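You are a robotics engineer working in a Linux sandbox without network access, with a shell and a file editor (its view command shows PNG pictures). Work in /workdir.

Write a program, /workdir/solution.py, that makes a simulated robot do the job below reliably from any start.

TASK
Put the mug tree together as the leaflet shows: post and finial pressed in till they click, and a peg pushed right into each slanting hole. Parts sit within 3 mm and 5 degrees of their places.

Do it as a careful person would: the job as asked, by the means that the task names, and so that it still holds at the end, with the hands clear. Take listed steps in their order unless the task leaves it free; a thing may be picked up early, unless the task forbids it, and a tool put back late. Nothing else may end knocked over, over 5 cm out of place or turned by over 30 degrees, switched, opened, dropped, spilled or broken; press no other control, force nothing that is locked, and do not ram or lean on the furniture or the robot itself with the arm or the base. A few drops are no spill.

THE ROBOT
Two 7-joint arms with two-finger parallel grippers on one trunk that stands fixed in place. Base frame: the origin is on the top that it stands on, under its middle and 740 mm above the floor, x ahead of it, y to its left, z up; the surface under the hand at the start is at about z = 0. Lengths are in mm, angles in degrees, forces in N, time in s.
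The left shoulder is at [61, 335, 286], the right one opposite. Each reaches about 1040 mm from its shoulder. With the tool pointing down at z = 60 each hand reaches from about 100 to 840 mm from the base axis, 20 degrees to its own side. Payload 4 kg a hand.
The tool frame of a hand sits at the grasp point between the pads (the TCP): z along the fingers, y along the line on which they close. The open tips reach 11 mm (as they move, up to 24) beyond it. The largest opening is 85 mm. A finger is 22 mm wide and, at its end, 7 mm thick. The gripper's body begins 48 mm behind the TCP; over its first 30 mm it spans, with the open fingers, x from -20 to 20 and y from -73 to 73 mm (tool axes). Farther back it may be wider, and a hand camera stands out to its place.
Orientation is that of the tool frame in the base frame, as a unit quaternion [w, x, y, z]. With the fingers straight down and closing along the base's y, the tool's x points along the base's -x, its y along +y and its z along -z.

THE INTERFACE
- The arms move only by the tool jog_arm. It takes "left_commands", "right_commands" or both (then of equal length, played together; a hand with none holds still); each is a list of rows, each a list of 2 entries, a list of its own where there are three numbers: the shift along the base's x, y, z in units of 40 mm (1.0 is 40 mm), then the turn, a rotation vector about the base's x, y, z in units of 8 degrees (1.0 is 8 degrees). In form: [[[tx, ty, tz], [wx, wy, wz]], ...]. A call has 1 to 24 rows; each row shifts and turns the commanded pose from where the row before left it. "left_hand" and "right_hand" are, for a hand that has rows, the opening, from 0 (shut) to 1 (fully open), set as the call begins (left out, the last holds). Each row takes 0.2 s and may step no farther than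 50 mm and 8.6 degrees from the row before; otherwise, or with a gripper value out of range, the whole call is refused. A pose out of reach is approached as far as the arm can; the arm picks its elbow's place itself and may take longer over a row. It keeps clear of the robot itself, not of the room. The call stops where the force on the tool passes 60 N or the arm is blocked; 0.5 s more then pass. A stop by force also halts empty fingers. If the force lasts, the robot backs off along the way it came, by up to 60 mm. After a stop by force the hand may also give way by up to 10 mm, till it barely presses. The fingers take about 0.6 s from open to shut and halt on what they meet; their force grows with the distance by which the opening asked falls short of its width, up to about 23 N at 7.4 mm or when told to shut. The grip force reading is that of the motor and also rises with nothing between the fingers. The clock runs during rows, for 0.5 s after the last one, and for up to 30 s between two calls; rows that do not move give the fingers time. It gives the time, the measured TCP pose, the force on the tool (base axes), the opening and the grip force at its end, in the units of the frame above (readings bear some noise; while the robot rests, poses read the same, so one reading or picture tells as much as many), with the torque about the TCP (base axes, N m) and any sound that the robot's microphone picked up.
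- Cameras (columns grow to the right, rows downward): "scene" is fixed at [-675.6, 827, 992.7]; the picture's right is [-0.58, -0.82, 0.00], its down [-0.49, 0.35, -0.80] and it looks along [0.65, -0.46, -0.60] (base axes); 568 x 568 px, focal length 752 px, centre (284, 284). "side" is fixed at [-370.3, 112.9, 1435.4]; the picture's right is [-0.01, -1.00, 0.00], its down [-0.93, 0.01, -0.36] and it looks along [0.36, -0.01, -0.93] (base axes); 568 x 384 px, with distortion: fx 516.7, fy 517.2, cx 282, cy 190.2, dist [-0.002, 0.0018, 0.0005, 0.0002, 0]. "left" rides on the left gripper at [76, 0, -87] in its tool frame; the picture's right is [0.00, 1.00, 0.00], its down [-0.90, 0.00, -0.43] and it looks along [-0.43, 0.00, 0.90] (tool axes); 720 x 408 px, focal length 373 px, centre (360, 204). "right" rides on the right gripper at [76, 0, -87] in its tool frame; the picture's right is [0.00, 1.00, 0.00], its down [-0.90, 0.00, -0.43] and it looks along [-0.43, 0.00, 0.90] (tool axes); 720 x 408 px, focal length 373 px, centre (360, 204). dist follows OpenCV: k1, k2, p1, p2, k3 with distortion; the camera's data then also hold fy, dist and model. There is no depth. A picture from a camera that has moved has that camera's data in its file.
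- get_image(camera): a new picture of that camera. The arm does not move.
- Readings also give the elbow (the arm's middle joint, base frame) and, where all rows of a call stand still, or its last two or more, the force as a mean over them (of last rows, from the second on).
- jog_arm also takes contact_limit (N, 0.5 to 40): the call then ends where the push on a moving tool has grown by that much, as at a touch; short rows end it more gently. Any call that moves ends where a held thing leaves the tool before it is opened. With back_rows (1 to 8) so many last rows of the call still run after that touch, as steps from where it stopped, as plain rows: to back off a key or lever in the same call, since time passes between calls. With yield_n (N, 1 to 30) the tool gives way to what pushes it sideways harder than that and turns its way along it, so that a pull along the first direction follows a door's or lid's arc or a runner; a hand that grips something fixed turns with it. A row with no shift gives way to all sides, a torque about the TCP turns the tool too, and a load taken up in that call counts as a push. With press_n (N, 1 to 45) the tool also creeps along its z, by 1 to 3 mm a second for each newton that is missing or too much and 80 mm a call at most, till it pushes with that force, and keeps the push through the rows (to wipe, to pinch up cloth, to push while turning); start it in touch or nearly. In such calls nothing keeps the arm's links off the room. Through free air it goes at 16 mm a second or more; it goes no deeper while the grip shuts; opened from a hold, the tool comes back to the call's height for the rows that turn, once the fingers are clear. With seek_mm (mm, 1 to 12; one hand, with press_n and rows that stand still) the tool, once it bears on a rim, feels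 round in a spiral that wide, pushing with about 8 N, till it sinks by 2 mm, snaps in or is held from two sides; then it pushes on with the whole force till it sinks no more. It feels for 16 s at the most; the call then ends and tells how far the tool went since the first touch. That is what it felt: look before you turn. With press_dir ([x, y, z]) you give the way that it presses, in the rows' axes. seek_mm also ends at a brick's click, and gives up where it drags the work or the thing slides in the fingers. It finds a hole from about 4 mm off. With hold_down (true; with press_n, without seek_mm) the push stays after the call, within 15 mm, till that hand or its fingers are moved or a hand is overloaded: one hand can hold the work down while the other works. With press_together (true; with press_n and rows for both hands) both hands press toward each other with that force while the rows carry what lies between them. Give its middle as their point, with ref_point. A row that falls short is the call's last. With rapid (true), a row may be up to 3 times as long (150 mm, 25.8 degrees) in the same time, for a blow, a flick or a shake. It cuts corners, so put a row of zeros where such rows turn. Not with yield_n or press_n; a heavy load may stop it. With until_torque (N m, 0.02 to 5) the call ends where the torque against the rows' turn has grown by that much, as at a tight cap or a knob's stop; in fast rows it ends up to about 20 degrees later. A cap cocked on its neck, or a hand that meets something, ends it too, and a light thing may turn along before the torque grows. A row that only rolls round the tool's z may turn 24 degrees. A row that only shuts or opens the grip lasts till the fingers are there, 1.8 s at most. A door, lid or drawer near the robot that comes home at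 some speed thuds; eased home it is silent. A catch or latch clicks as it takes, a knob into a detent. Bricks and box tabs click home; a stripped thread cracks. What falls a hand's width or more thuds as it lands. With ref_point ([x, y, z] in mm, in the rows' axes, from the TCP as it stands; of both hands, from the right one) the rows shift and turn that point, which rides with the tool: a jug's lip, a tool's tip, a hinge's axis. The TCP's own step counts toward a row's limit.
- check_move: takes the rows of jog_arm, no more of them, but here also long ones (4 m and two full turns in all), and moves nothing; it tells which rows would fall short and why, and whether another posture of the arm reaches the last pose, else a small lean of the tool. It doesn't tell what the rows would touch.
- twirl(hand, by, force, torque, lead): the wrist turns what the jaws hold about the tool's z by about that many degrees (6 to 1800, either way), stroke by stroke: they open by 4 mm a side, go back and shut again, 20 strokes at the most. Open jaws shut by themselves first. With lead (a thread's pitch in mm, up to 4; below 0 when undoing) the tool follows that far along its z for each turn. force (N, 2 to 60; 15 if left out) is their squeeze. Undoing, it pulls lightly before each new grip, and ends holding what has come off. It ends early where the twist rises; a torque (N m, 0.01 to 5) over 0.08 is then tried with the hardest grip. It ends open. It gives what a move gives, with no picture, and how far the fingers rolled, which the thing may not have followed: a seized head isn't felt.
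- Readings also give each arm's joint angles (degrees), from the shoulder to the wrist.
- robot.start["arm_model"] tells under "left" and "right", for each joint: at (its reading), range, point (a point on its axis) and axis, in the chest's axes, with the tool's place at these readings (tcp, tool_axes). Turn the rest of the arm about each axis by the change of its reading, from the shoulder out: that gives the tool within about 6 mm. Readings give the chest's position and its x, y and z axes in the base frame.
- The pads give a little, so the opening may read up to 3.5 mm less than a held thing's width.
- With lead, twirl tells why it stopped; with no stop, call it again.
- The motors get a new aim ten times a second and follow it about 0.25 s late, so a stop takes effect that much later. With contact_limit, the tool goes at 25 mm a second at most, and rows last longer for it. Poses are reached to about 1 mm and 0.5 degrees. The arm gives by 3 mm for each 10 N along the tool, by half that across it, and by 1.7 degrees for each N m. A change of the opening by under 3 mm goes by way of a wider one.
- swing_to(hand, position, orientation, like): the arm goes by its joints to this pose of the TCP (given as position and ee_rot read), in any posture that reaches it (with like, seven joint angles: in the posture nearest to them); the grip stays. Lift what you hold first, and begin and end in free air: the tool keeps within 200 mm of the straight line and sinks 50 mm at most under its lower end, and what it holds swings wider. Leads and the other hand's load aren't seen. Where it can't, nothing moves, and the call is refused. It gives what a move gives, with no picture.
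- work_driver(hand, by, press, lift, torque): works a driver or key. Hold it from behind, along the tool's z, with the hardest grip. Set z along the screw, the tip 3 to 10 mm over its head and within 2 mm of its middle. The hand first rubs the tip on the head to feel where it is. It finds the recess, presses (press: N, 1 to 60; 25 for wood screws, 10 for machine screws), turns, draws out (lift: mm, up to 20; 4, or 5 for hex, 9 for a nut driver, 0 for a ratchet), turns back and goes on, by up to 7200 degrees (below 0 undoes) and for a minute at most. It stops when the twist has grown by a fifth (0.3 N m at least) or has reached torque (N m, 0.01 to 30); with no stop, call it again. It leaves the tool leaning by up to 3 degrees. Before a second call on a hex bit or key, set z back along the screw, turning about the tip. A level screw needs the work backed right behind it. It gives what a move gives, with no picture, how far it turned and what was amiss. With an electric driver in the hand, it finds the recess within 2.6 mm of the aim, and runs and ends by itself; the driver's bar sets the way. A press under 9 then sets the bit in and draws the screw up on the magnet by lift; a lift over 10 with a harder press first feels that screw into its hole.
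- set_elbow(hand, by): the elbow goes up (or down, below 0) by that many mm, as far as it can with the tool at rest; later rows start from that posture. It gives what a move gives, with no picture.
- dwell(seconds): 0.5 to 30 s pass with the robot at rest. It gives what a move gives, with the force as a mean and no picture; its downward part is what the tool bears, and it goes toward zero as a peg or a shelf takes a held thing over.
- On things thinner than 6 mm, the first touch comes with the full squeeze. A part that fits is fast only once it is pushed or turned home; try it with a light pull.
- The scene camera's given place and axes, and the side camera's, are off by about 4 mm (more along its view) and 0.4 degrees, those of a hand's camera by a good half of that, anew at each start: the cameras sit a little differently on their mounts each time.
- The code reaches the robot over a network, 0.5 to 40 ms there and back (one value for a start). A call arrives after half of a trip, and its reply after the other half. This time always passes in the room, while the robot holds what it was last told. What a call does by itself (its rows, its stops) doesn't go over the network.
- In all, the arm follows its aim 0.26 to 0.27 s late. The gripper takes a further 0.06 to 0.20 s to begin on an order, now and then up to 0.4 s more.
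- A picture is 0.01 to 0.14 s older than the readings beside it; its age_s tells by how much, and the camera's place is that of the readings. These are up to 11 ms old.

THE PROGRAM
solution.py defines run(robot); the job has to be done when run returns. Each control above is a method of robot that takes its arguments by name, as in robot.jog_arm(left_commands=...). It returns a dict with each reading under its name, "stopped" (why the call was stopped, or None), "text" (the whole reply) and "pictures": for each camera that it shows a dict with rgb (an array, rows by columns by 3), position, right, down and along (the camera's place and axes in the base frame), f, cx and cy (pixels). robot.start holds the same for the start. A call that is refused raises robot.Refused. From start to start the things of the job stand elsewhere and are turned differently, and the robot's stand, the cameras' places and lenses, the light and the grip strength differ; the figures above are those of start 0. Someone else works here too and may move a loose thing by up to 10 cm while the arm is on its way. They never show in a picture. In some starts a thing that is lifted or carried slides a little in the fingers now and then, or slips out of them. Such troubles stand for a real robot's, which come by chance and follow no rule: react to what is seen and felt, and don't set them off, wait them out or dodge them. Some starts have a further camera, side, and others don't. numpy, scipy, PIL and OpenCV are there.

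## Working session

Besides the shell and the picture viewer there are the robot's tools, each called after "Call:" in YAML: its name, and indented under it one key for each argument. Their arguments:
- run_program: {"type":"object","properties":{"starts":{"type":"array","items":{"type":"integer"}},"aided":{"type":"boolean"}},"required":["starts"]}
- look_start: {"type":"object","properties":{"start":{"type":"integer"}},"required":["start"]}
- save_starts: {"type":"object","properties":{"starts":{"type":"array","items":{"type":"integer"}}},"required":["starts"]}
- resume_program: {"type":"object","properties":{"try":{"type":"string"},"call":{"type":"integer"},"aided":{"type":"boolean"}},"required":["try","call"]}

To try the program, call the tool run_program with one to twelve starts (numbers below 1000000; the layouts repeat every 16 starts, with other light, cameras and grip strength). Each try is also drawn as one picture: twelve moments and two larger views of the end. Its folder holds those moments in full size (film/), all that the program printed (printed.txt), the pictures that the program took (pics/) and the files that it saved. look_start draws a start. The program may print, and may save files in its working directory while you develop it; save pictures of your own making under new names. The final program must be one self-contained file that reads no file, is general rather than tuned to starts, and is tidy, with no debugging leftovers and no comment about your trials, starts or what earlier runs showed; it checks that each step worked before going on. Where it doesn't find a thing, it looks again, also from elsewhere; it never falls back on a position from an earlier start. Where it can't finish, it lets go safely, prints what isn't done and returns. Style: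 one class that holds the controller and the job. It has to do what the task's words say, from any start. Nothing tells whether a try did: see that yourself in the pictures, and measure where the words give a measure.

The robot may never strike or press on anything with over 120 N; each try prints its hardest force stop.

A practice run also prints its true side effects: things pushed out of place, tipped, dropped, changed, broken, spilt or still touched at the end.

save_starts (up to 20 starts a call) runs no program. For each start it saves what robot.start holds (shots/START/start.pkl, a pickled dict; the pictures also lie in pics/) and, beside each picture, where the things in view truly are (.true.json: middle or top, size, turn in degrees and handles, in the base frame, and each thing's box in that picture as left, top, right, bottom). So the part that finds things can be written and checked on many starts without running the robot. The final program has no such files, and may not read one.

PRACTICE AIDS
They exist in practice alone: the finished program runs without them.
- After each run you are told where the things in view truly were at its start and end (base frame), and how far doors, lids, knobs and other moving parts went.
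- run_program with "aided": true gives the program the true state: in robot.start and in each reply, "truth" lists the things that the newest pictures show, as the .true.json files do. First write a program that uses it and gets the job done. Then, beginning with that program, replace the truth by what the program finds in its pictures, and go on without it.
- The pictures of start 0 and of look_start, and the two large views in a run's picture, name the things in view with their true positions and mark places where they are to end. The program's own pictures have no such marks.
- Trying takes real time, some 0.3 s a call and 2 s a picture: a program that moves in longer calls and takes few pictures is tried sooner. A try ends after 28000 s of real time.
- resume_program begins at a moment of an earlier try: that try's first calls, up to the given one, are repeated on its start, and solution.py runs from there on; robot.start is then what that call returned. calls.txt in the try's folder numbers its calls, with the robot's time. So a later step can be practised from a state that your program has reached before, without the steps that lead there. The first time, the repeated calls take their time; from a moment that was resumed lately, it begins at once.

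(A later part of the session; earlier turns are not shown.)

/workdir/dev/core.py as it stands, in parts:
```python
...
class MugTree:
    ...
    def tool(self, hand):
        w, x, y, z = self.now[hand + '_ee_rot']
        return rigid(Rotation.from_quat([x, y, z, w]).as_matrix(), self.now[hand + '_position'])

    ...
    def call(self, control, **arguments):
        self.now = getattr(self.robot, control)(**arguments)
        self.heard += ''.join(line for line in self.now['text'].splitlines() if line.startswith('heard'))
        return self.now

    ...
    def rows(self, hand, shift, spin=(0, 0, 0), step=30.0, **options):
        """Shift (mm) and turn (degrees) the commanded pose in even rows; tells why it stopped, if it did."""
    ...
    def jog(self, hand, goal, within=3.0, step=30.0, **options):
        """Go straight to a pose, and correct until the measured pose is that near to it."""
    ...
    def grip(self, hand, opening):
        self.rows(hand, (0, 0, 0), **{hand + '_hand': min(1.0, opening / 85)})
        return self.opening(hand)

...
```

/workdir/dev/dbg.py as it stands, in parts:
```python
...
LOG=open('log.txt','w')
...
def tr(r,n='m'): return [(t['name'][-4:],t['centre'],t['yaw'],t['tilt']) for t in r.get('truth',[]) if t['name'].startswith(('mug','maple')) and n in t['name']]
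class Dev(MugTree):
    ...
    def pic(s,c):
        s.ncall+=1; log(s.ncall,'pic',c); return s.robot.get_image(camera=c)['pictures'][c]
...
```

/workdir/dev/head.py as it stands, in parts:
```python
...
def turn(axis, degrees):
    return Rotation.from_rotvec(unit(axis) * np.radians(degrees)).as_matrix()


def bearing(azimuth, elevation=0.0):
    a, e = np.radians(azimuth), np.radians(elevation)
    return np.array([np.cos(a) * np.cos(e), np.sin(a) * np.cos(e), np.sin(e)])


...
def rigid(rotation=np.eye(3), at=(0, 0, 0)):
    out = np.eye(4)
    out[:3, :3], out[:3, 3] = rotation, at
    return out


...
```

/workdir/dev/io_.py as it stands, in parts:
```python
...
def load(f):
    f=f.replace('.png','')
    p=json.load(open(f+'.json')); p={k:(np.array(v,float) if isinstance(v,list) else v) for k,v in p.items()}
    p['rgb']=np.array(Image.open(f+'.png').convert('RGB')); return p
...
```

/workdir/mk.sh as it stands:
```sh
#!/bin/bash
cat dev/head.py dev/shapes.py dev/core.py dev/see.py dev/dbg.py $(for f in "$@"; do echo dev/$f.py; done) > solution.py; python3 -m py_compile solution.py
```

```bash
cd /workdir && cat > dev/e4.py <<'EOF'
def run(robot):
    s=Dev.__new__(Dev); s.robot=robot; s.now=robot.start; s.heard=''
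    A=40; u0=bearing(A,30); u=bearing(A,35); w=bearing(A+90); v=np.cross(u,w); M=np.array([u,w,v])
    s.call('dwell',seconds=0.5); T0=s.tool('left')
    tip=T0[:3,3]-76*u0; mouth=np.array([174.7,16.8,151.5])+19*bearing(A)
    T0=rigid(turn(w,-5),mouth+8*u+0.4*w+0.3*v)@rigid(at=-tip)@T0; p0=T0[:3,3]
    def rep(n=''):
        s.pic('right'); r=s.call('dwell',seconds=0.5); print('d',n,M@(s.tool('left')[:3,3]-p0),'F',M@s.now['left_force'],s.heard,[x[1:] for x in tr(r) if x[1][2]>100],file=LOG)
    still=[[[0,0,0],[0,0,0]]]
    s.call('jog_arm',right_commands=still*5,press_n=12,hold_down=True)
    s.jog('left',T0,0.6); rep('start'); s.pic('left')
    s.rows('left',-21*u,step=2); rep('in')
    for k in range(10):
        s.rows('left',-1.5*u); rep('more')
        if s.now['left_force']@u>11: break
    for k in range(7): s.rows('left',1.5*u); rep('pull')
    s.rows('left',-9*u,step=2); rep('in')
    s.grip('left',34); rep('open'); s.rows('left',-40*s.tool('left')[:3,2],step=10); rep('away'); s.pic('left')
    s.call('dwell',seconds=5); rep('later')
    s.rows('right',(0,0,4)); s.rows('right',(0,0,0),(0,0,-90)); rep('turned')
EOF
./mk.sh e4; python3 -c "
import json; d=json.load(open('/workdir/shots/0/pics/000_scene.true.json')); print([k for k in d], [t for t in d['things'] if 'post' in t['name']])"
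```

```text
['time_s', 'things'] [{'name': 'mug tree post', 'centre': [232.0, -262.0, 120.0], 'size': [44.0, 44.0, 240.0], 'yaw': 161.0, 'tilt': 0, 'foot_top_z': [0.0, 240.0], 'box': [434, 176, 465, 276]}]
```

Call:
resume_program:
  try: "011_start0"
  call: 56
  aided: true

```text
start 0: the program ran to its end; ended at 148 s after 71 calls; force stops 0; side effects: mt post is still touched; picture: runs/018_start0/film.png
truly, at the start (base frame, mm): mug tree foot middle [175.0, 17.0, 11.0], turned 95.0 degrees; maple peg middle [3.0, 221.0, 45.0], turned -81.0 degrees; maple peg middle [11.0, 167.0, 45.0], turned -81.0 degrees; maple peg middle [57.0, 229.0, 45.0], turned -81.0 degrees; maple peg middle [65.0, 176.0, 45.0], turned -81.0 degrees; maple peg middle [111.0, 238.0, 45.0], turned -81.0 degrees; maple peg middle [120.0, 184.0, 45.0], turned -81.0 degrees; mug tree post middle [232.0, -262.0, 120.0], turned 161.0 degrees; maple finial middle [0.0, -144.0, 24.0], turned -46.0 degrees; leaflet middle [447.0, 570.0, 133.0], turned -90.0 degrees; leaflet middle [427.0, -17.0, 133.0], turned -83.0 degrees; yellow pen blank middle [255.0, 420.0, 40.0], turned -90.0 degrees; end bushing middle [207.0, 420.0, 27.0], turned -90.0 degrees; purple pen blank middle [255.0, 720.0, 44.0], turned -90.0 degrees; right peg board middle [183.0, 420.0, 20.0], turned -90.0 degrees; black spacer middle [159.0, 420.0, 25.0], turned -90.0 degrees
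truly, at the end (base frame, mm): mug tree foot middle [177.0, 17.0, 11.0], turned 28.0 degrees; maple peg middle [3.0, 221.0, 45.0], turned -81.0 degrees; maple peg middle [11.0, 167.0, 45.0], turned -81.0 degrees; maple peg middle [57.0, 229.0, 45.0], turned -81.0 degrees; maple peg middle [65.0, 176.0, 45.0], turned -81.0 degrees; maple peg middle [111.0, 238.0, 45.0], turned -81.0 degrees; maple peg middle [215.0, -3.0, 164.0], turned 121.0 degrees; mug tree post middle [177.0, 17.0, 126.0], turned 89.0 degrees; maple finial middle [0.0, -144.0, 24.0], turned -46.0 degrees; leaflet middle [427.0, -17.0, 133.0], turned -83.0 degrees; post board middle [128.0, -130.0, 9.0], turned -90.0 degrees; dowel board middle [61.0, 202.0, 9.0], turned -81.0 degrees; knurled mandrel nut middle [198.0, 345.0, 8.0], turned -90.0 degrees; yellow pen blank middle [255.0, 420.0, 40.0], turned -90.0 degrees; end bushing middle [207.0, 420.0, 27.0], turned -90.0 degrees; black spacer middle [159.0, 420.0, 25.0], turned -90.0 degrees
```

```bash
cd /workdir && grep -E '^d |^\[|heard' $(ls -d runs/*|tail -1)/log.txt | cut -c1-190; ls -d runs/*|tail -1
```

```text
d start [0.28 0.61 0.14] F [ 0.82 -0.16  0.04]  [([222.0, 57.0, 182.0], -159.0, 55), ([175.0, 16.0, 126.0], 160.0, 0)]
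d in [-20.41   0.1    0.46] F [-0.74 -0.09 -0.7 ]  [([209.0, 46.0, 170.0], -159.0, 55), ([175.0, 16.0, 126.0], 160.0, 0)]
d more [-21.9    0.77   0.53] F [ 0.18 -1.75 -0.13]  [([208.0, 45.0, 169.0], -159.0, 55), ([175.0, 16.0, 126.0], 160.0, 0)]
d more [-23.84   0.38  -0.06] F [-0.4  -0.94  1.26]  [([207.0, 44.0, 168.0], -159.0, 55), ([175.0, 16.0, 126.0], 160.0, 0)]
d more [-25.11   0.37  -0.27] F [-0.45 -0.18  0.07]  [([206.0, 44.0, 167.0], -160.0, 55), ([175.0, 16.0, 126.0], 160.0, 0)]
d more [-25.4    0.35  -0.19] F [3.8  0.16 0.88]  [([206.0, 43.0, 167.0], -160.0, 55), ([175.0, 16.0, 126.0], 160.0, 0)]
d more [-25.51   0.26   0.01] F [5.12 0.43 0.08]  [([206.0, 43.0, 167.0], -160.0, 55), ([175.0, 16.0, 126.0], 160.0, 0)]
d more [-25.93  -0.41  -0.07] F [ 7.96  0.44 -0.2 ]  [([206.0, 43.0, 167.0], -160.0, 55), ([175.0, 16.0, 126.0], 160.0, 0)]
d more [-26.11  -0.97  -0.42] F [11.2   0.46 -0.15]  [([206.0, 43.0, 167.0], -160.0, 55), ([174.0, 16.0, 126.0], 160.0, 0)]
d pull [-26.11  -0.97  -0.42] F [ 8.54  0.42 -0.49]  [([206.0, 43.0, 167.0], -160.0, 55), ([174.0, 16.0, 126.0], 160.0, 0)]
d pull [-26.03  -0.64   0.12] F [ 4.89 -0.32 -0.74]  [([206.0, 43.0, 167.0], -161.0, 55), ([175.0, 16.0, 126.0], 160.0, 0)]
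d pull [-26.02  -0.7   -0.  ] F [ 3.18 -0.73 -0.76]  [([206.0, 43.0, 167.0], -161.0, 55), ([175.0, 16.0, 126.0], 160.0, 0)]
d pull [-25.81   0.27   0.7 ] F [ 0.88 -0.99 -0.25]  [([206.0, 43.0, 167.0], -161.0, 55), ([175.0, 16.0, 126.0], 160.0, 0)]
d pull [-24.26   0.46   0.59] F [-0.31  0.23  0.58]  [([206.0, 44.0, 168.0], -161.0, 55), ([175.0, 16.0, 126.0], 160.0, 0)]
d pull [-22.89   0.83   0.86] F [ 0.19 -0.19 -0.13]  [([207.0, 45.0, 169.0], -161.0, 55), ([175.0, 17.0, 126.0], 160.0, 0)]
d pull [-21.21   0.81   0.78] F [ 0.64 -0.81  0.04]  [([208.0, 46.0, 170.0], -161.0, 55), ([175.0, 17.0, 126.0], 160.0, 0)]
d in [-25.91   0.16   0.04] F [ 9.1  -0.18 -0.39]  [([206.0, 43.0, 167.0], -161.0, 55), ([175.0, 16.0, 126.0], 160.0, 0)]
d open [-25.69   0.3    0.38] F [-0.07  1.   -0.2 ]  [([207.0, 46.0, 164.0], -170.0, 60), ([175.0, 17.0, 126.0], 160.0, 0)]
d away [ 4.67 -8.95 17.21] F [ 0.29 -0.08  0.53]  [([207.0, 46.0, 164.0], -170.0, 60), ([175.0, 17.0, 126.0], 160.0, 0)]
d later [ 4.73 -8.95 17.29] F [-0.55  0.4  -0.23]  [([207.0, 46.0, 164.0], -170.0, 60), ([175.0, 17.0, 126.0], 160.0, 0)]
d turned [ 4.98 -9.22 17.36] F [0.62 0.18 0.17]  [([215.0, -3.0, 164.0], 121.0, 61), ([177.0, 17.0, 126.0], 89.0, 0)]
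runs/018_start0
```

```bash
cd /workdir && cat mk.sh && wc -l dev/*.py && cat dev/head.py dev/shapes.py
```

```text
#!/bin/bash
cat dev/head.py dev/shapes.py dev/core.py dev/see.py dev/dbg.py $(for f in "$@"; do echo dev/$f.py; done) > solution.py; python3 -m py_compile solution.py
   81 dev/base.py
  282 dev/core.py
   28 dev/dbg.py
   19 dev/e1.py
   33 dev/e2.py
   37 dev/e3.py
   20 dev/e4.py
   23 dev/e5.py
    9 dev/ex.py
   17 dev/feas.py
   92 dev/head.py
   19 dev/io_.py
   19 dev/mont.py
   55 dev/off.py
  111 dev/see.py
   63 dev/see_sift.py
   67 dev/shapes.py
    2 dev/truth0.py
  977 total
import itertools

import cv2
import numpy as np
from scipy.optimize import least_squares
from scipy.sparse.csgraph import shortest_path
from scipy.spatial.distance import cdist
from scipy.spatial.transform import Rotation

HANDS = ('left', 'right')
X, Y, Z = np.eye(3)
CAMERA_AT = np.array([76.0, 0.0, -87.0])
CAMERA_AXES = Rotation.from_matrix([[0, -0.9028, -0.43], [1, 0, 0], [0, -0.43, 0.9028]]).as_matrix()


def unit(v):
    v = np.asarray(v, float)
    return v / np.maximum(np.linalg.norm(v, axis=-1, keepdims=True), 1e-12)


def turn(axis, degrees):
    return Rotation.from_rotvec(unit(axis) * np.radians(degrees)).as_matrix()


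def bearing(azimuth, elevation=0.0):
    a, e = np.radians(azimuth), np.radians(elevation)
    return np.array([np.cos(a) * np.cos(e), np.sin(a) * np.cos(e), np.sin(e)])


def pose(at, z=Z, x=None):
    """A 4 x 4 pose at a point, with its z as given and its x as near to x as can be."""
    z = unit(z)
    x = np.asarray(x if x is not None else X if abs(z[0]) < 0.9 else Y, float)
    x = unit(x - z * (x @ z))
    return rigid(np.column_stack([x, np.cross(z, x), z]), at)


def rigid(rotation=np.eye(3), at=(0, 0, 0)):
    out = np.eye(4)
    out[:3, :3], out[:3, 3] = rotation, at
    return out


def shifted(frame, by):
    return rigid(at=by) @ frame


def carry(frames, points):
    """Points (or balls: x, y, z, radius) of a frame, in the frame that it is given in."""
    points = np.asarray(points, float)
    moved = points[..., :3] @ np.swapaxes(frames[..., :3, :3], -1, -2)
    moved = moved + (frames[..., None, :3, 3] if frames.ndim > 2 else frames[:3, 3])
    if points.shape[-1] == 3:
        return moved
    return np.concatenate([moved, np.broadcast_to(points[..., 3:], moved.shape[:-1] + (1,))], -1)


def gap(a, b):
    """The shift (mm) and the rotation vector (degrees) that lead from pose a to pose b."""
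    return b[:3, 3] - a[:3, 3], Rotation.from_matrix(b[:3, :3] @ a[:3, :3].T).as_rotvec(degrees=True)


def rod(a, b, radius):
    count = int(np.linalg.norm(np.subtract(b, a)) / (0.8 * radius)) + 2
    return np.column_stack([np.linspace(a, b, count), np.full(count, radius)])


def block(frame, low, high):
    """A box as the planes (outward normal, offset) that bound it."""
    normals = np.vstack([frame[:3, :3].T, -frame[:3, :3].T])
    return np.column_stack([normals, normals @ frame[:3, 3] + np.concatenate([high, np.negative(low)])])


def tip_reach(opening):
    return 24.0 - 13.0 * (opening / 85.0) ** 2


def hand_balls(opening):
    """Balls that cover the gripper, its cameras and the wrist, in the tool's frame."""
    half, tip = opening / 2, tip_reach(opening)
    finger = [(x, half + y, tip - back, r) for x in (-7, 0, 7)
              for y, back, r in ((3.5, 4, 4), (3.8, 12, 4.5), (4.5, 21, 5), (6, 31, 6.5))]
    finger += [(0, half + 9, tip - 48, 16), (0, half / 2 + 31, tip / 2 - 56, 18),
               (0, 46 + half / 4, -80, 19), (0, 20, -70, 22), (-42, 10, -98, 25), (58, 22, -152, 27)]
    finger = np.array(finger, float)
    body = [(81, 0, -98, 24), (50, 0, -112, 14)] + [(0, 0, z, 43) for z in range(-120, -260, -33)]
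    return np.vstack([finger, finger * (1, -1, 1, 1), body])


def nudge(by):
    """A small change of pose: a shift (mm) and a rotation vector (degrees)."""
    return rigid(Rotation.from_rotvec(by[3:], degrees=True).as_matrix(), by[:3])


def ramp(value, zero, one):
    return np.clip((value - zero) / (one - zero), 0, 1)


def turned(wood, *profile):
    """A part off the lathe, from the (height, radius) corners of its profile; its z runs up from the tenon's end."""
    corners = np.array([(profile[0][0], 0), *profile, (profile[-1][0], 0)], float)
    rings = np.vstack([np.column_stack([np.linspace(a, b, count), np.tile(unit(b - a), (count, 1))])
                       for a, b in zip(corners, corners[1:]) for count in [int(np.linalg.norm(b - a) / 1.5) + 2]])
    height, radius, rise, spread = rings.T[..., None, None]
    round_ = np.array([bearing(angle) for angle in range(0, 361, 6)])
    skin = np.concatenate([radius * round_ + height * Z, rise * round_ - spread * Z], 2)
    return dict(wood=wood, profile=corners[1:-1].T, length=corners[-1, 0], skin=skin, rims=np.zeros((0, 9)))


def girth(shape, heights):
    return np.interp(heights, *shape['profile'], left=-1, right=-1)


def drilled(shape, holes, radius):
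    """The shape with the rims of holes (poses at their mouths): points, ways into the hole and surface normals."""
    rims = [shape['rims']]
    for hole in holes:
        spokes = np.array([bearing(angle) for angle in range(0, 360, 10)]) @ hole[:3, :3].T
        points, normals = hole[:3, 3] + radius * spokes, np.tile(Z, (len(spokes), 1))
        if hole[2, 2] < 0.99:
            for _ in range(4):
                points += hole[:3, 2] * (BARREL - np.hypot(*points[:, :2].T))[:, None]
            normals = unit(points * (1, 1, 0))
        rims.append(np.hstack([points, unit(np.roll(points, 1, 0) - np.roll(points, -1, 0)), normals]))
    return dict(shape, rims=np.vstack(rims))


BARREL, SLANT, PEG_DEPTH, POST_SEAT, FINIAL_DEPTH = 19.0, 30.0, 17.0, 6.0, 10.0
FOOT_PROFILE = [(0, 62), (3, 66), (13, 66), (18, 63), (22, 55)]
POST_PROFILE = [(0, 8.5), (1, 9.7), (16, 9.7), (16.01, 22), (21, 22), (44, 13.5), (65, 19), (102, 19), (110, 14.3),
                (113, 14.3), (120, 19), (157, 19), (165, 14.3), (168, 14.3), (175, 19), (212, 19), (219, 14.5),
                (240, 13.3)]
HOLES = [pose(BARREL * bearing(angle) + (96 + 55 * level) * Z, bearing(angle, SLANT), Z)
         for level in range(3) for angle in (60 * level, 60 * level + 180)]
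FOOT = drilled(turned('cherry', *FOOT_PROFILE), [rigid(at=22 * Z)], 10)
POST = drilled(turned('cherry', *POST_PROFILE), [rigid(at=240 * Z)], 5)
TRUNK = drilled(turned('cherry', *FOOT_PROFILE, *[(s + POST_SEAT, r) for s, r in POST_PROFILE[3:]]), [rigid(at=246 * Z)], 5)
PEG = turned('maple', (0, 3.8), (1, 4.75), (22, 4.75), (29, 6.5), (70, 6.5), (75, 5.5), (80, 8), (85, 8), (89, 3.5))
FINIAL = turned('maple', (0, 3.9), (1, 4.85), (10, 4.85), (10.01, 12.5), (13, 12.5), (17, 8.7), (24, 14), (36, 14), (47, 1.5))


def outline(shape, eye):
    """The points of a shape's outline as seen from the eye, each with the way that leads off the wood."""
    skin = shape['skin']
    facing = (skin[..., 3:] * (eye - skin[..., :3])).sum(2)
    found = []
    for a, b in ((np.s_[1:], np.s_[:-1]), (np.s_[:, 1:], np.s_[:, :-1])):
        cut = facing[a] * facing[b] < 0
        share = facing[a][cut] / (facing[a][cut] - facing[b][cut])
        found.append(skin[a][cut] + share[:, None] * (skin[b][cut] - skin[a][cut]))
    edge, rims = np.vstack(found), shape['rims']
    rims = rims[(unit(eye - rims[:, :3]) * rims[:, 6:]).sum(1) > 0.3]
    rims = np.hstack([rims[:, :3], np.cross(rims[:, 3:6], unit(eye - rims[:, :3]))])
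    steps = np.geomspace(1.5, 260, 70)
    keep = []
    for points, ahead in ((edge, np.append(steps, -steps)), (rims, steps)):
        ray = points[:, None, :3] + unit(eye - points[:, None, :3]) * ahead[:, None]
        keep.append(~(np.hypot(ray[..., 0], ray[..., 1]) < girth(shape, ray[..., 2]) - 0.2).any(1))
    return np.vstack([edge[keep[0]], rims[keep[1]]]), np.arange(keep[0].sum() + keep[1].sum()) >= keep[0].sum()
```

```bash
cd /workdir && cat dev/core.py
```

```text
class Failed(Exception):
    """A step that could not be done."""


class MugTree:
    def __init__(self, robot):
        self.robot, self.now = robot, robot.start
        self.random = np.random.default_rng(1)
        self.arms = {hand: self.read_arm(hand) for hand in HANDS}
        self.mount = {hand: np.eye(4) for hand in HANDS}
        self.load = {hand: np.zeros((0, 4)) for hand in HANDS}
        self.balls = {'mast': np.vstack([rod((0, 0, 110), (-260, 0, 1000), 28), [(0, 0, 20, 56), (0, 0, 60, 48)]])}
        self.solids = {'table': np.array([[0, 0, 1.0, 0]]), 'plate': block(np.eye(4), (-115, -27, 88), (77, 27, 111))}
        self.heard, self.table_tint = '', {}
        self.mount_doubt = np.diag(np.tile([1.5, 1.5, 3.5, 0.2, 0.2, 0.2], 2) ** 2)

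    # ---------------------------------------------------------------- kinematics

    def read_arm(self, hand):
        """The arm's model, restated for all joints at zero."""
        model = self.robot.start['arm_model'][hand]
        chest = rigid(np.transpose(self.now['chest axes']), self.now['chest position'])
        tool = rigid(Rotation.from_matrix(np.transpose(model['tool_axes'])).as_matrix(), model['tcp'])
        arm = dict(points=carry(chest, model['point']), axes=unit(model['axis']) @ chest[:3, :3].T, tool=chest @ tool)
        tool, points, axes = self.forward(arm, -np.array([model['at']]))
        return dict(points=points[0], axes=axes[0], tool=tool[0], limits=np.array(model['range']))

    @staticmethod
    def forward(arm, joints):
        """Tool poses, joint points and joint axes for rows of joint angles."""
        link, points, axes = np.tile(np.eye(4), (len(joints), 1, 1)), [], []
        for point, axis, angle in zip(arm['points'], arm['axes'], np.radians(joints).T):
            points.append(link[:, :3, :3] @ point + link[:, :3, 3])
            axes.append(link[:, :3, :3] @ axis)
            link[:, :3, :3] = link[:, :3, :3] @ Rotation.from_rotvec(angle[:, None] * axis).as_matrix()
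            link[:, :3, 3] = points[-1] - link[:, :3, :3] @ point
        return link @ arm['tool'], np.stack(points, 1), np.stack(axes, 1)

    def converge(self, hand, joints, goals, steps=5):
        """The nearest joint angles that reach the goals, and which of them do."""
        joints = np.array(joints, float)
        for _ in range(steps):
            tool, points, axes = self.forward(self.arms[hand], joints)
            twist = Rotation.from_matrix(goals[..., :3, :3] @ tool[:, :3, :3].transpose(0, 2, 1)).as_rotvec()
            error = np.hstack([(goals[..., :3, 3] - tool[:, :3, 3]) / 300, twist])
            jac = np.concatenate([np.cross(axes, tool[:, None, :3, 3] - points) / 300, axes], 2)
            gain = np.linalg.solve(jac.transpose(0, 2, 1) @ jac + 1e-3 * np.eye(6), error[..., None])
            joints += np.degrees(jac @ gain)[..., 0]
        return joints, np.linalg.norm(error, axis=1) < 0.004

    def slack(self, hand, joints):
        """Degrees to spare before the arm would begin to swing its elbow or fall short."""
        limits = self.arms[hand]['limits']
        low, high = limits[:, 0] + (14, 12, 14, 16, 14, 10, 14), limits[:, 1] - (14, 12, 14, 3, 14, 10, 14)
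        return np.minimum(joints - low, high - joints).min(-1)

    def postures(self, hand, goals):
        """Joint angles for tool poses, over the elbow's swivel and the shoulder's and wrist's two ways."""
        arm = self.arms[hand]
        heights = arm['points'][:, 2]
        upper, fore, length = heights[3] - heights[1], heights[5] - heights[3], arm['tool'][2, 3] - heights[5]
        signs = np.sign(arm['axes'].sum(1))
        span = goals[:, :3, 3] - length * goals[:, :3, 2] - np.append(arm['points'][0, :2], heights[1])
        reach = np.linalg.norm(span, axis=1)
        swivels = np.radians([-75, -50, -25, 0, 25, 50, 75])
        index = np.flatnonzero((reach > 245) & (reach < upper + fore - 4))
        if not len(index):
            return index, np.zeros((0, 7))
        index, swivel = np.repeat(index, len(swivels)), np.tile(swivels, len(index))[:, None]
        along, reach = unit(span[index]), reach[index, None]
        side = unit(np.cross(along, Z))
        lift = np.arccos((upper ** 2 + reach ** 2 - fore ** 2) / (2 * upper * reach))
        first = np.cos(lift) * along + np.sin(lift) * (np.cos(swivel) * np.cross(side, along) + np.sin(swivel) * side)
        second = unit(span[index] - upper * first)
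        hinge = signs[3] * unit(np.cross(first, second))
        shoulder, elbow = (np.stack([np.cross(hinge, link), hinge, link], 2) for link in (first, second))
        wrist = elbow.transpose(0, 2, 1) @ goals[index, :3, :3] @ arm['tool'][:3, :3].T

        def euler(m, way):
            return np.column_stack([np.arctan2(way * m[:, 1, 2], way * m[:, 0, 2]),
                                    way * np.arccos(np.clip(m[:, 2, 2], -1, 1)),
                                    np.arctan2(way * m[:, 2, 1], -way * m[:, 2, 0])])

        bend = signs[3] * np.arccos((first * second).sum(1))
        joints = np.degrees(np.vstack([np.column_stack([euler(shoulder, a), bend, euler(wrist, b)])
                                       for a in (1, -1) for b in (1, -1)])) * signs
        keep = self.slack(hand, joints) > -3
        index, joints = np.tile(index, 4)[keep], joints[keep]
        if len(index):
            joints, keep = self.converge(hand, joints, goals[index], 4)
            keep &= self.slack(hand, joints) > 0
            index, joints = index[keep], joints[keep]
        return index, joints

    # ---------------------------------------------------------------- clearance

    def tool(self, hand):
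        w, x, y, z = self.now[hand + '_ee_rot']
        return rigid(Rotation.from_quat([x, y, z, w]).as_matrix(), self.now[hand + '_position'])

    def joints(self, hand):
        return np.array(self.now[hand + '_joint angles'], float)

    def opening(self, hand):
        return self.now[hand + '_opening']

    def link_balls(self, hand, joints):
        """Tool poses, and balls that cover the arm from above its shoulder to its wrist."""
        tool, points, _ = self.forward(self.arms[hand], joints)
        radii = [56, 52, 50, 50, 50, 52, 56, 66, 52, 46, 46, 46, 48, 58]
        centres = np.concatenate([np.linspace(points[:, 1], points[:, 3], 9, axis=1)[:, 1:],
                                  np.linspace(points[:, 3], points[:, 5], 7, axis=1)[:, 1:]], 1)
        return tool, np.concatenate([centres, np.tile(radii, (len(joints), 1))[..., None]], 2)

    def stand_balls(self, hand):
        x, y, top = self.arms[hand]['points'][0, :2].tolist() + [self.arms[hand]['points'][1, 2]]
        return np.vstack([rod((x, y, 0), (x, y, 170), 50), [(x - 20, y, 40, 48), (x, y, 220, 58), (x, y, top, 70)]])

    def arm_balls(self, hand, joints=None, opening=None):
        tool, links = self.link_balls(hand, np.array([self.joints(hand) if joints is None else joints]))
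        own = np.vstack([hand_balls(self.opening(hand) if opening is None else opening), self.load[hand]])
        return np.vstack([links[0], carry(tool[0], own)])

    @staticmethod
    def other(hand):
        return HANDS[hand == 'left']

    def room(self, balls, fixed, skip=()):
        """The least distance of each row of balls from the fixed balls and the known things."""
        fixed = np.vstack([fixed] + [b for name, b in self.balls.items() if name not in skip])
        flat = balls.reshape(-1, 4)
        near = np.concatenate([(cdist(part[:, :3], fixed[:, :3]) - fixed[:, 3]).min(1)
                               for part in np.array_split(flat, len(flat) // 4000 + 1)])
        for name, planes in self.solids.items():
            if name not in skip:
                near = np.minimum(near, (flat[:, :3] @ planes[:, :3].T - planes[:, 3]).max(1))
        return (near - flat[:, 3]).reshape(balls.shape[:-1]).min(-1)

    def hand_room(self, hand, tools, own, skip=(), partner=None):
        """Room round balls that ride on the tool; partner stands for the other arm, if not as it is now."""
        partner = self.arm_balls(self.other(hand)) if partner is None else partner
        return self.room(carry(tools, own), np.vstack([partner] + [self.stand_balls(h) for h in HANDS]), skip)

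    def link_room(self, hand, joints, own, partner=None):
        """Room round the arm's links, and between the upper arm and what rides on the tool."""
        other = self.other(hand)
        partner = self.arm_balls(other) if partner is None else partner
        tool, links = self.link_balls(hand, joints)
        rider = carry(tool, own[own[:, 3] > 8])
        apart = np.linalg.norm(rider[:, :, None, :3] - links[:, None, :6, :3], axis=3)
        apart = (apart - rider[:, :, None, 3] - links[:, None, :6, 3]).min((1, 2))
        return np.minimum(apart, self.room(links, np.vstack([partner, self.stand_balls(other)])))

    def best_postures(self, hand, tracks, own, partner=None, near=None):
        """For tracks (rows of tool poses that follow each other by jogs): the best first posture and its cost."""
        costs, best = np.full(len(tracks), np.inf), np.zeros((len(tracks), 7))
        index, first = self.postures(hand, tracks[:, 0])
        joints, cost = first, np.zeros(len(index))
        for k in range(tracks.shape[1]):
            if not len(index):
                return best, costs
            joints, reached = self.converge(hand, joints, tracks[index, k], 5 if k else 1)
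            slack, room = self.slack(hand, joints), self.link_room(hand, joints, own, partner)
            cost = np.maximum(cost, 4 / (np.maximum(slack, 0) + 3) + 15 / np.clip(room, 1, 80))
            keep = reached & (slack > 0) & (room > 12)
            index, first, joints, cost = index[keep], first[keep], joints[keep], cost[keep]
        if len(index):
            elbow = self.forward(self.arms[hand], first)[1][:, 3, 2]
            cost += (710 - elbow) / 500 + np.abs(first - (self.joints(hand) if near is None else near)).sum(1) / 1000
            order = np.argsort(-cost)
            costs[index[order]], best[index[order]] = cost[order], first[order]
        return best, costs

    # ---------------------------------------------------------------- motion

    def call(self, control, **arguments):
        self.now = getattr(self.robot, control)(**arguments)
        self.heard += ''.join(line for line in self.now['text'].splitlines() if line.startswith('heard'))
        return self.now

    def route(self, hand, goal):
        """Postures that lead to the goal by straight lines in joint space, well clear of everything."""
        own = np.vstack([hand_balls(self.opening(hand)), self.load[hand]])

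        def measure(joints):
            tools, links = self.link_balls(hand, joints)
            balls = np.concatenate([carry(tools, own), links[:, 3:]], 1)
            room = np.minimum(self.hand_room(hand, tools, own), self.link_room(hand, joints, own))
            return room, (balls[..., 2] - balls[..., 3]).min(1)

        def free(joints):
            room, height = measure(joints)
            away = cdist(joints, ends, 'chebyshev')
            need = np.minimum(margin, (end_room - 2 + 0.4 * away).min(1))
            return (room > need) & (height > np.minimum(270, (end_height - 15 + away).min(1)))

        ends = np.array([self.joints(hand), goal])
        end_room, end_height = measure(ends)
        for count, spread, margin in ((0, 0, 25), (120, 20, 25), (250, 35, 18), (500, 55, 12)):
            nodes = ends[0] + self.random.uniform(-0.1, 1.1, (count, 1)).clip(0, 1) * (ends[1] - ends[0])
            nodes = nodes + self.random.normal(0, spread, (count, 7)) * self.random.uniform(0.3, 1, (count, 1))
            nodes = np.vstack([ends, nodes[self.slack(hand, nodes) > -2]])
            nodes = nodes[free(nodes) | (np.arange(len(nodes)) < 2)]
            weights = nodes * (1, 1.5, 1, 1.5, 0.7, 1, 0.4)
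            graph, clear = cdist(weights, weights) ** 1.2 + 120, set()
            for _ in range(250):
                length, before = shortest_path(graph, directed=False, indices=1, return_predecessors=True)
                if np.isinf(length[0]):
                    break
                path = [0]
                while path[-1] != 1:
                    path.append(before[path[-1]])
                for a, b in zip(path, path[1:]):
                    if (a, b) not in clear:
                        steps = int(np.abs(nodes[a] - nodes[b]).max() / 2) + 3
                        if not free(np.linspace(nodes[a], nodes[b], steps)).all():
                            graph[a, b] = graph[b, a] = np.inf
                            break
                        clear.add((a, b))
                else:
                    return nodes[path]
        raise Failed(f'no clear way for the {hand} arm')

    def swing(self, hand, goal):
        path = self.route(hand, goal)
        for a, b in zip(path, path[1:]):
            for joints in np.linspace(a, b, int(np.abs(b - a).max() / 100) + 2)[1:]:
                tool = self.forward(self.arms[hand], joints[None])[0][0]
                x, y, z, w = Rotation.from_matrix(tool[:3, :3]).as_quat().tolist()
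                try:
                    self.call('swing_to', hand=hand, position=tool[:3, 3].tolist(), orientation=[w, x, y, z],
                              like=joints.tolist())
                except self.robot.Refused as refusal:
                    raise Failed(f'the {hand} arm would not swing: {refusal}')
                if self.now['stopped']:
                    raise Failed(self.now['stopped'])

    def rows(self, hand, shift, spin=(0, 0, 0), step=30.0, **options):
        """Shift (mm) and turn (degrees) the commanded pose in even rows; tells why it stopped, if it did."""
        count = int(max(np.linalg.norm(shift) / step, np.linalg.norm(spin) / min(8, step / 3))) + 1
        row = [(np.asarray(shift) / count / 40).tolist(), (np.asarray(spin) / count / 8).tolist()]
        for done in range(0, count, 24):
            if self.call('jog_arm', **{hand + '_commands': [row] * min(24, count - done)}, **options)['stopped']:
                break
        return self.now['stopped']

    def jog(self, hand, goal, within=3.0, step=30.0, **options):
        """Go straight to a pose, and correct until the measured pose is that near to it."""
        for _ in range(4):
            if self.rows(hand, *gap(self.tool(hand), goal), step, **options):
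                return False
            shift, spin = gap(self.tool(hand), goal)
            if np.linalg.norm(shift) < within and np.linalg.norm(spin) < max(0.35, within / 2):
                break
        return np.linalg.norm(shift) < within + 2

    def grip(self, hand, opening):
        self.rows(hand, (0, 0, 0), **{hand + '_hand': min(1.0, opening / 85)})
        return self.opening(hand)

    def reach_any(self, hand, tools, penalties=0.0, margin=25.0):
        """Swing to the best of some tool poses in free air; gives its number, or None."""
        tools, own = np.array(tools), np.vstack([hand_balls(self.opening(hand)), self.load[hand]])
        clear = np.flatnonzero(self.hand_room(hand, tools, own) > margin)
        joints, costs = self.best_postures(hand, tools[clear, None], own)
        costs = costs + (penalties + np.zeros(len(tools)))[clear]
        for k in np.argsort(costs)[:3]:
            if np.isfinite(costs[k]):
                try:
                    self.swing(hand, joints[k])
                    return clear[k]
                except Failed as failure:
                    print('swing failed', failure)
        return None

    def viewpoint(self, hand, target, towards, distance, up):
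        """The tool pose whose camera sees the target in the upper middle of its picture."""
        camera = pose(target + distance * unit(towards), -unit(towards), np.cross(-np.asarray(up, float), -unit(towards)))
        camera = camera @ rigid(turn(X, -8))
        return camera @ np.linalg.inv(rigid(CAMERA_AXES, CAMERA_AT))
```

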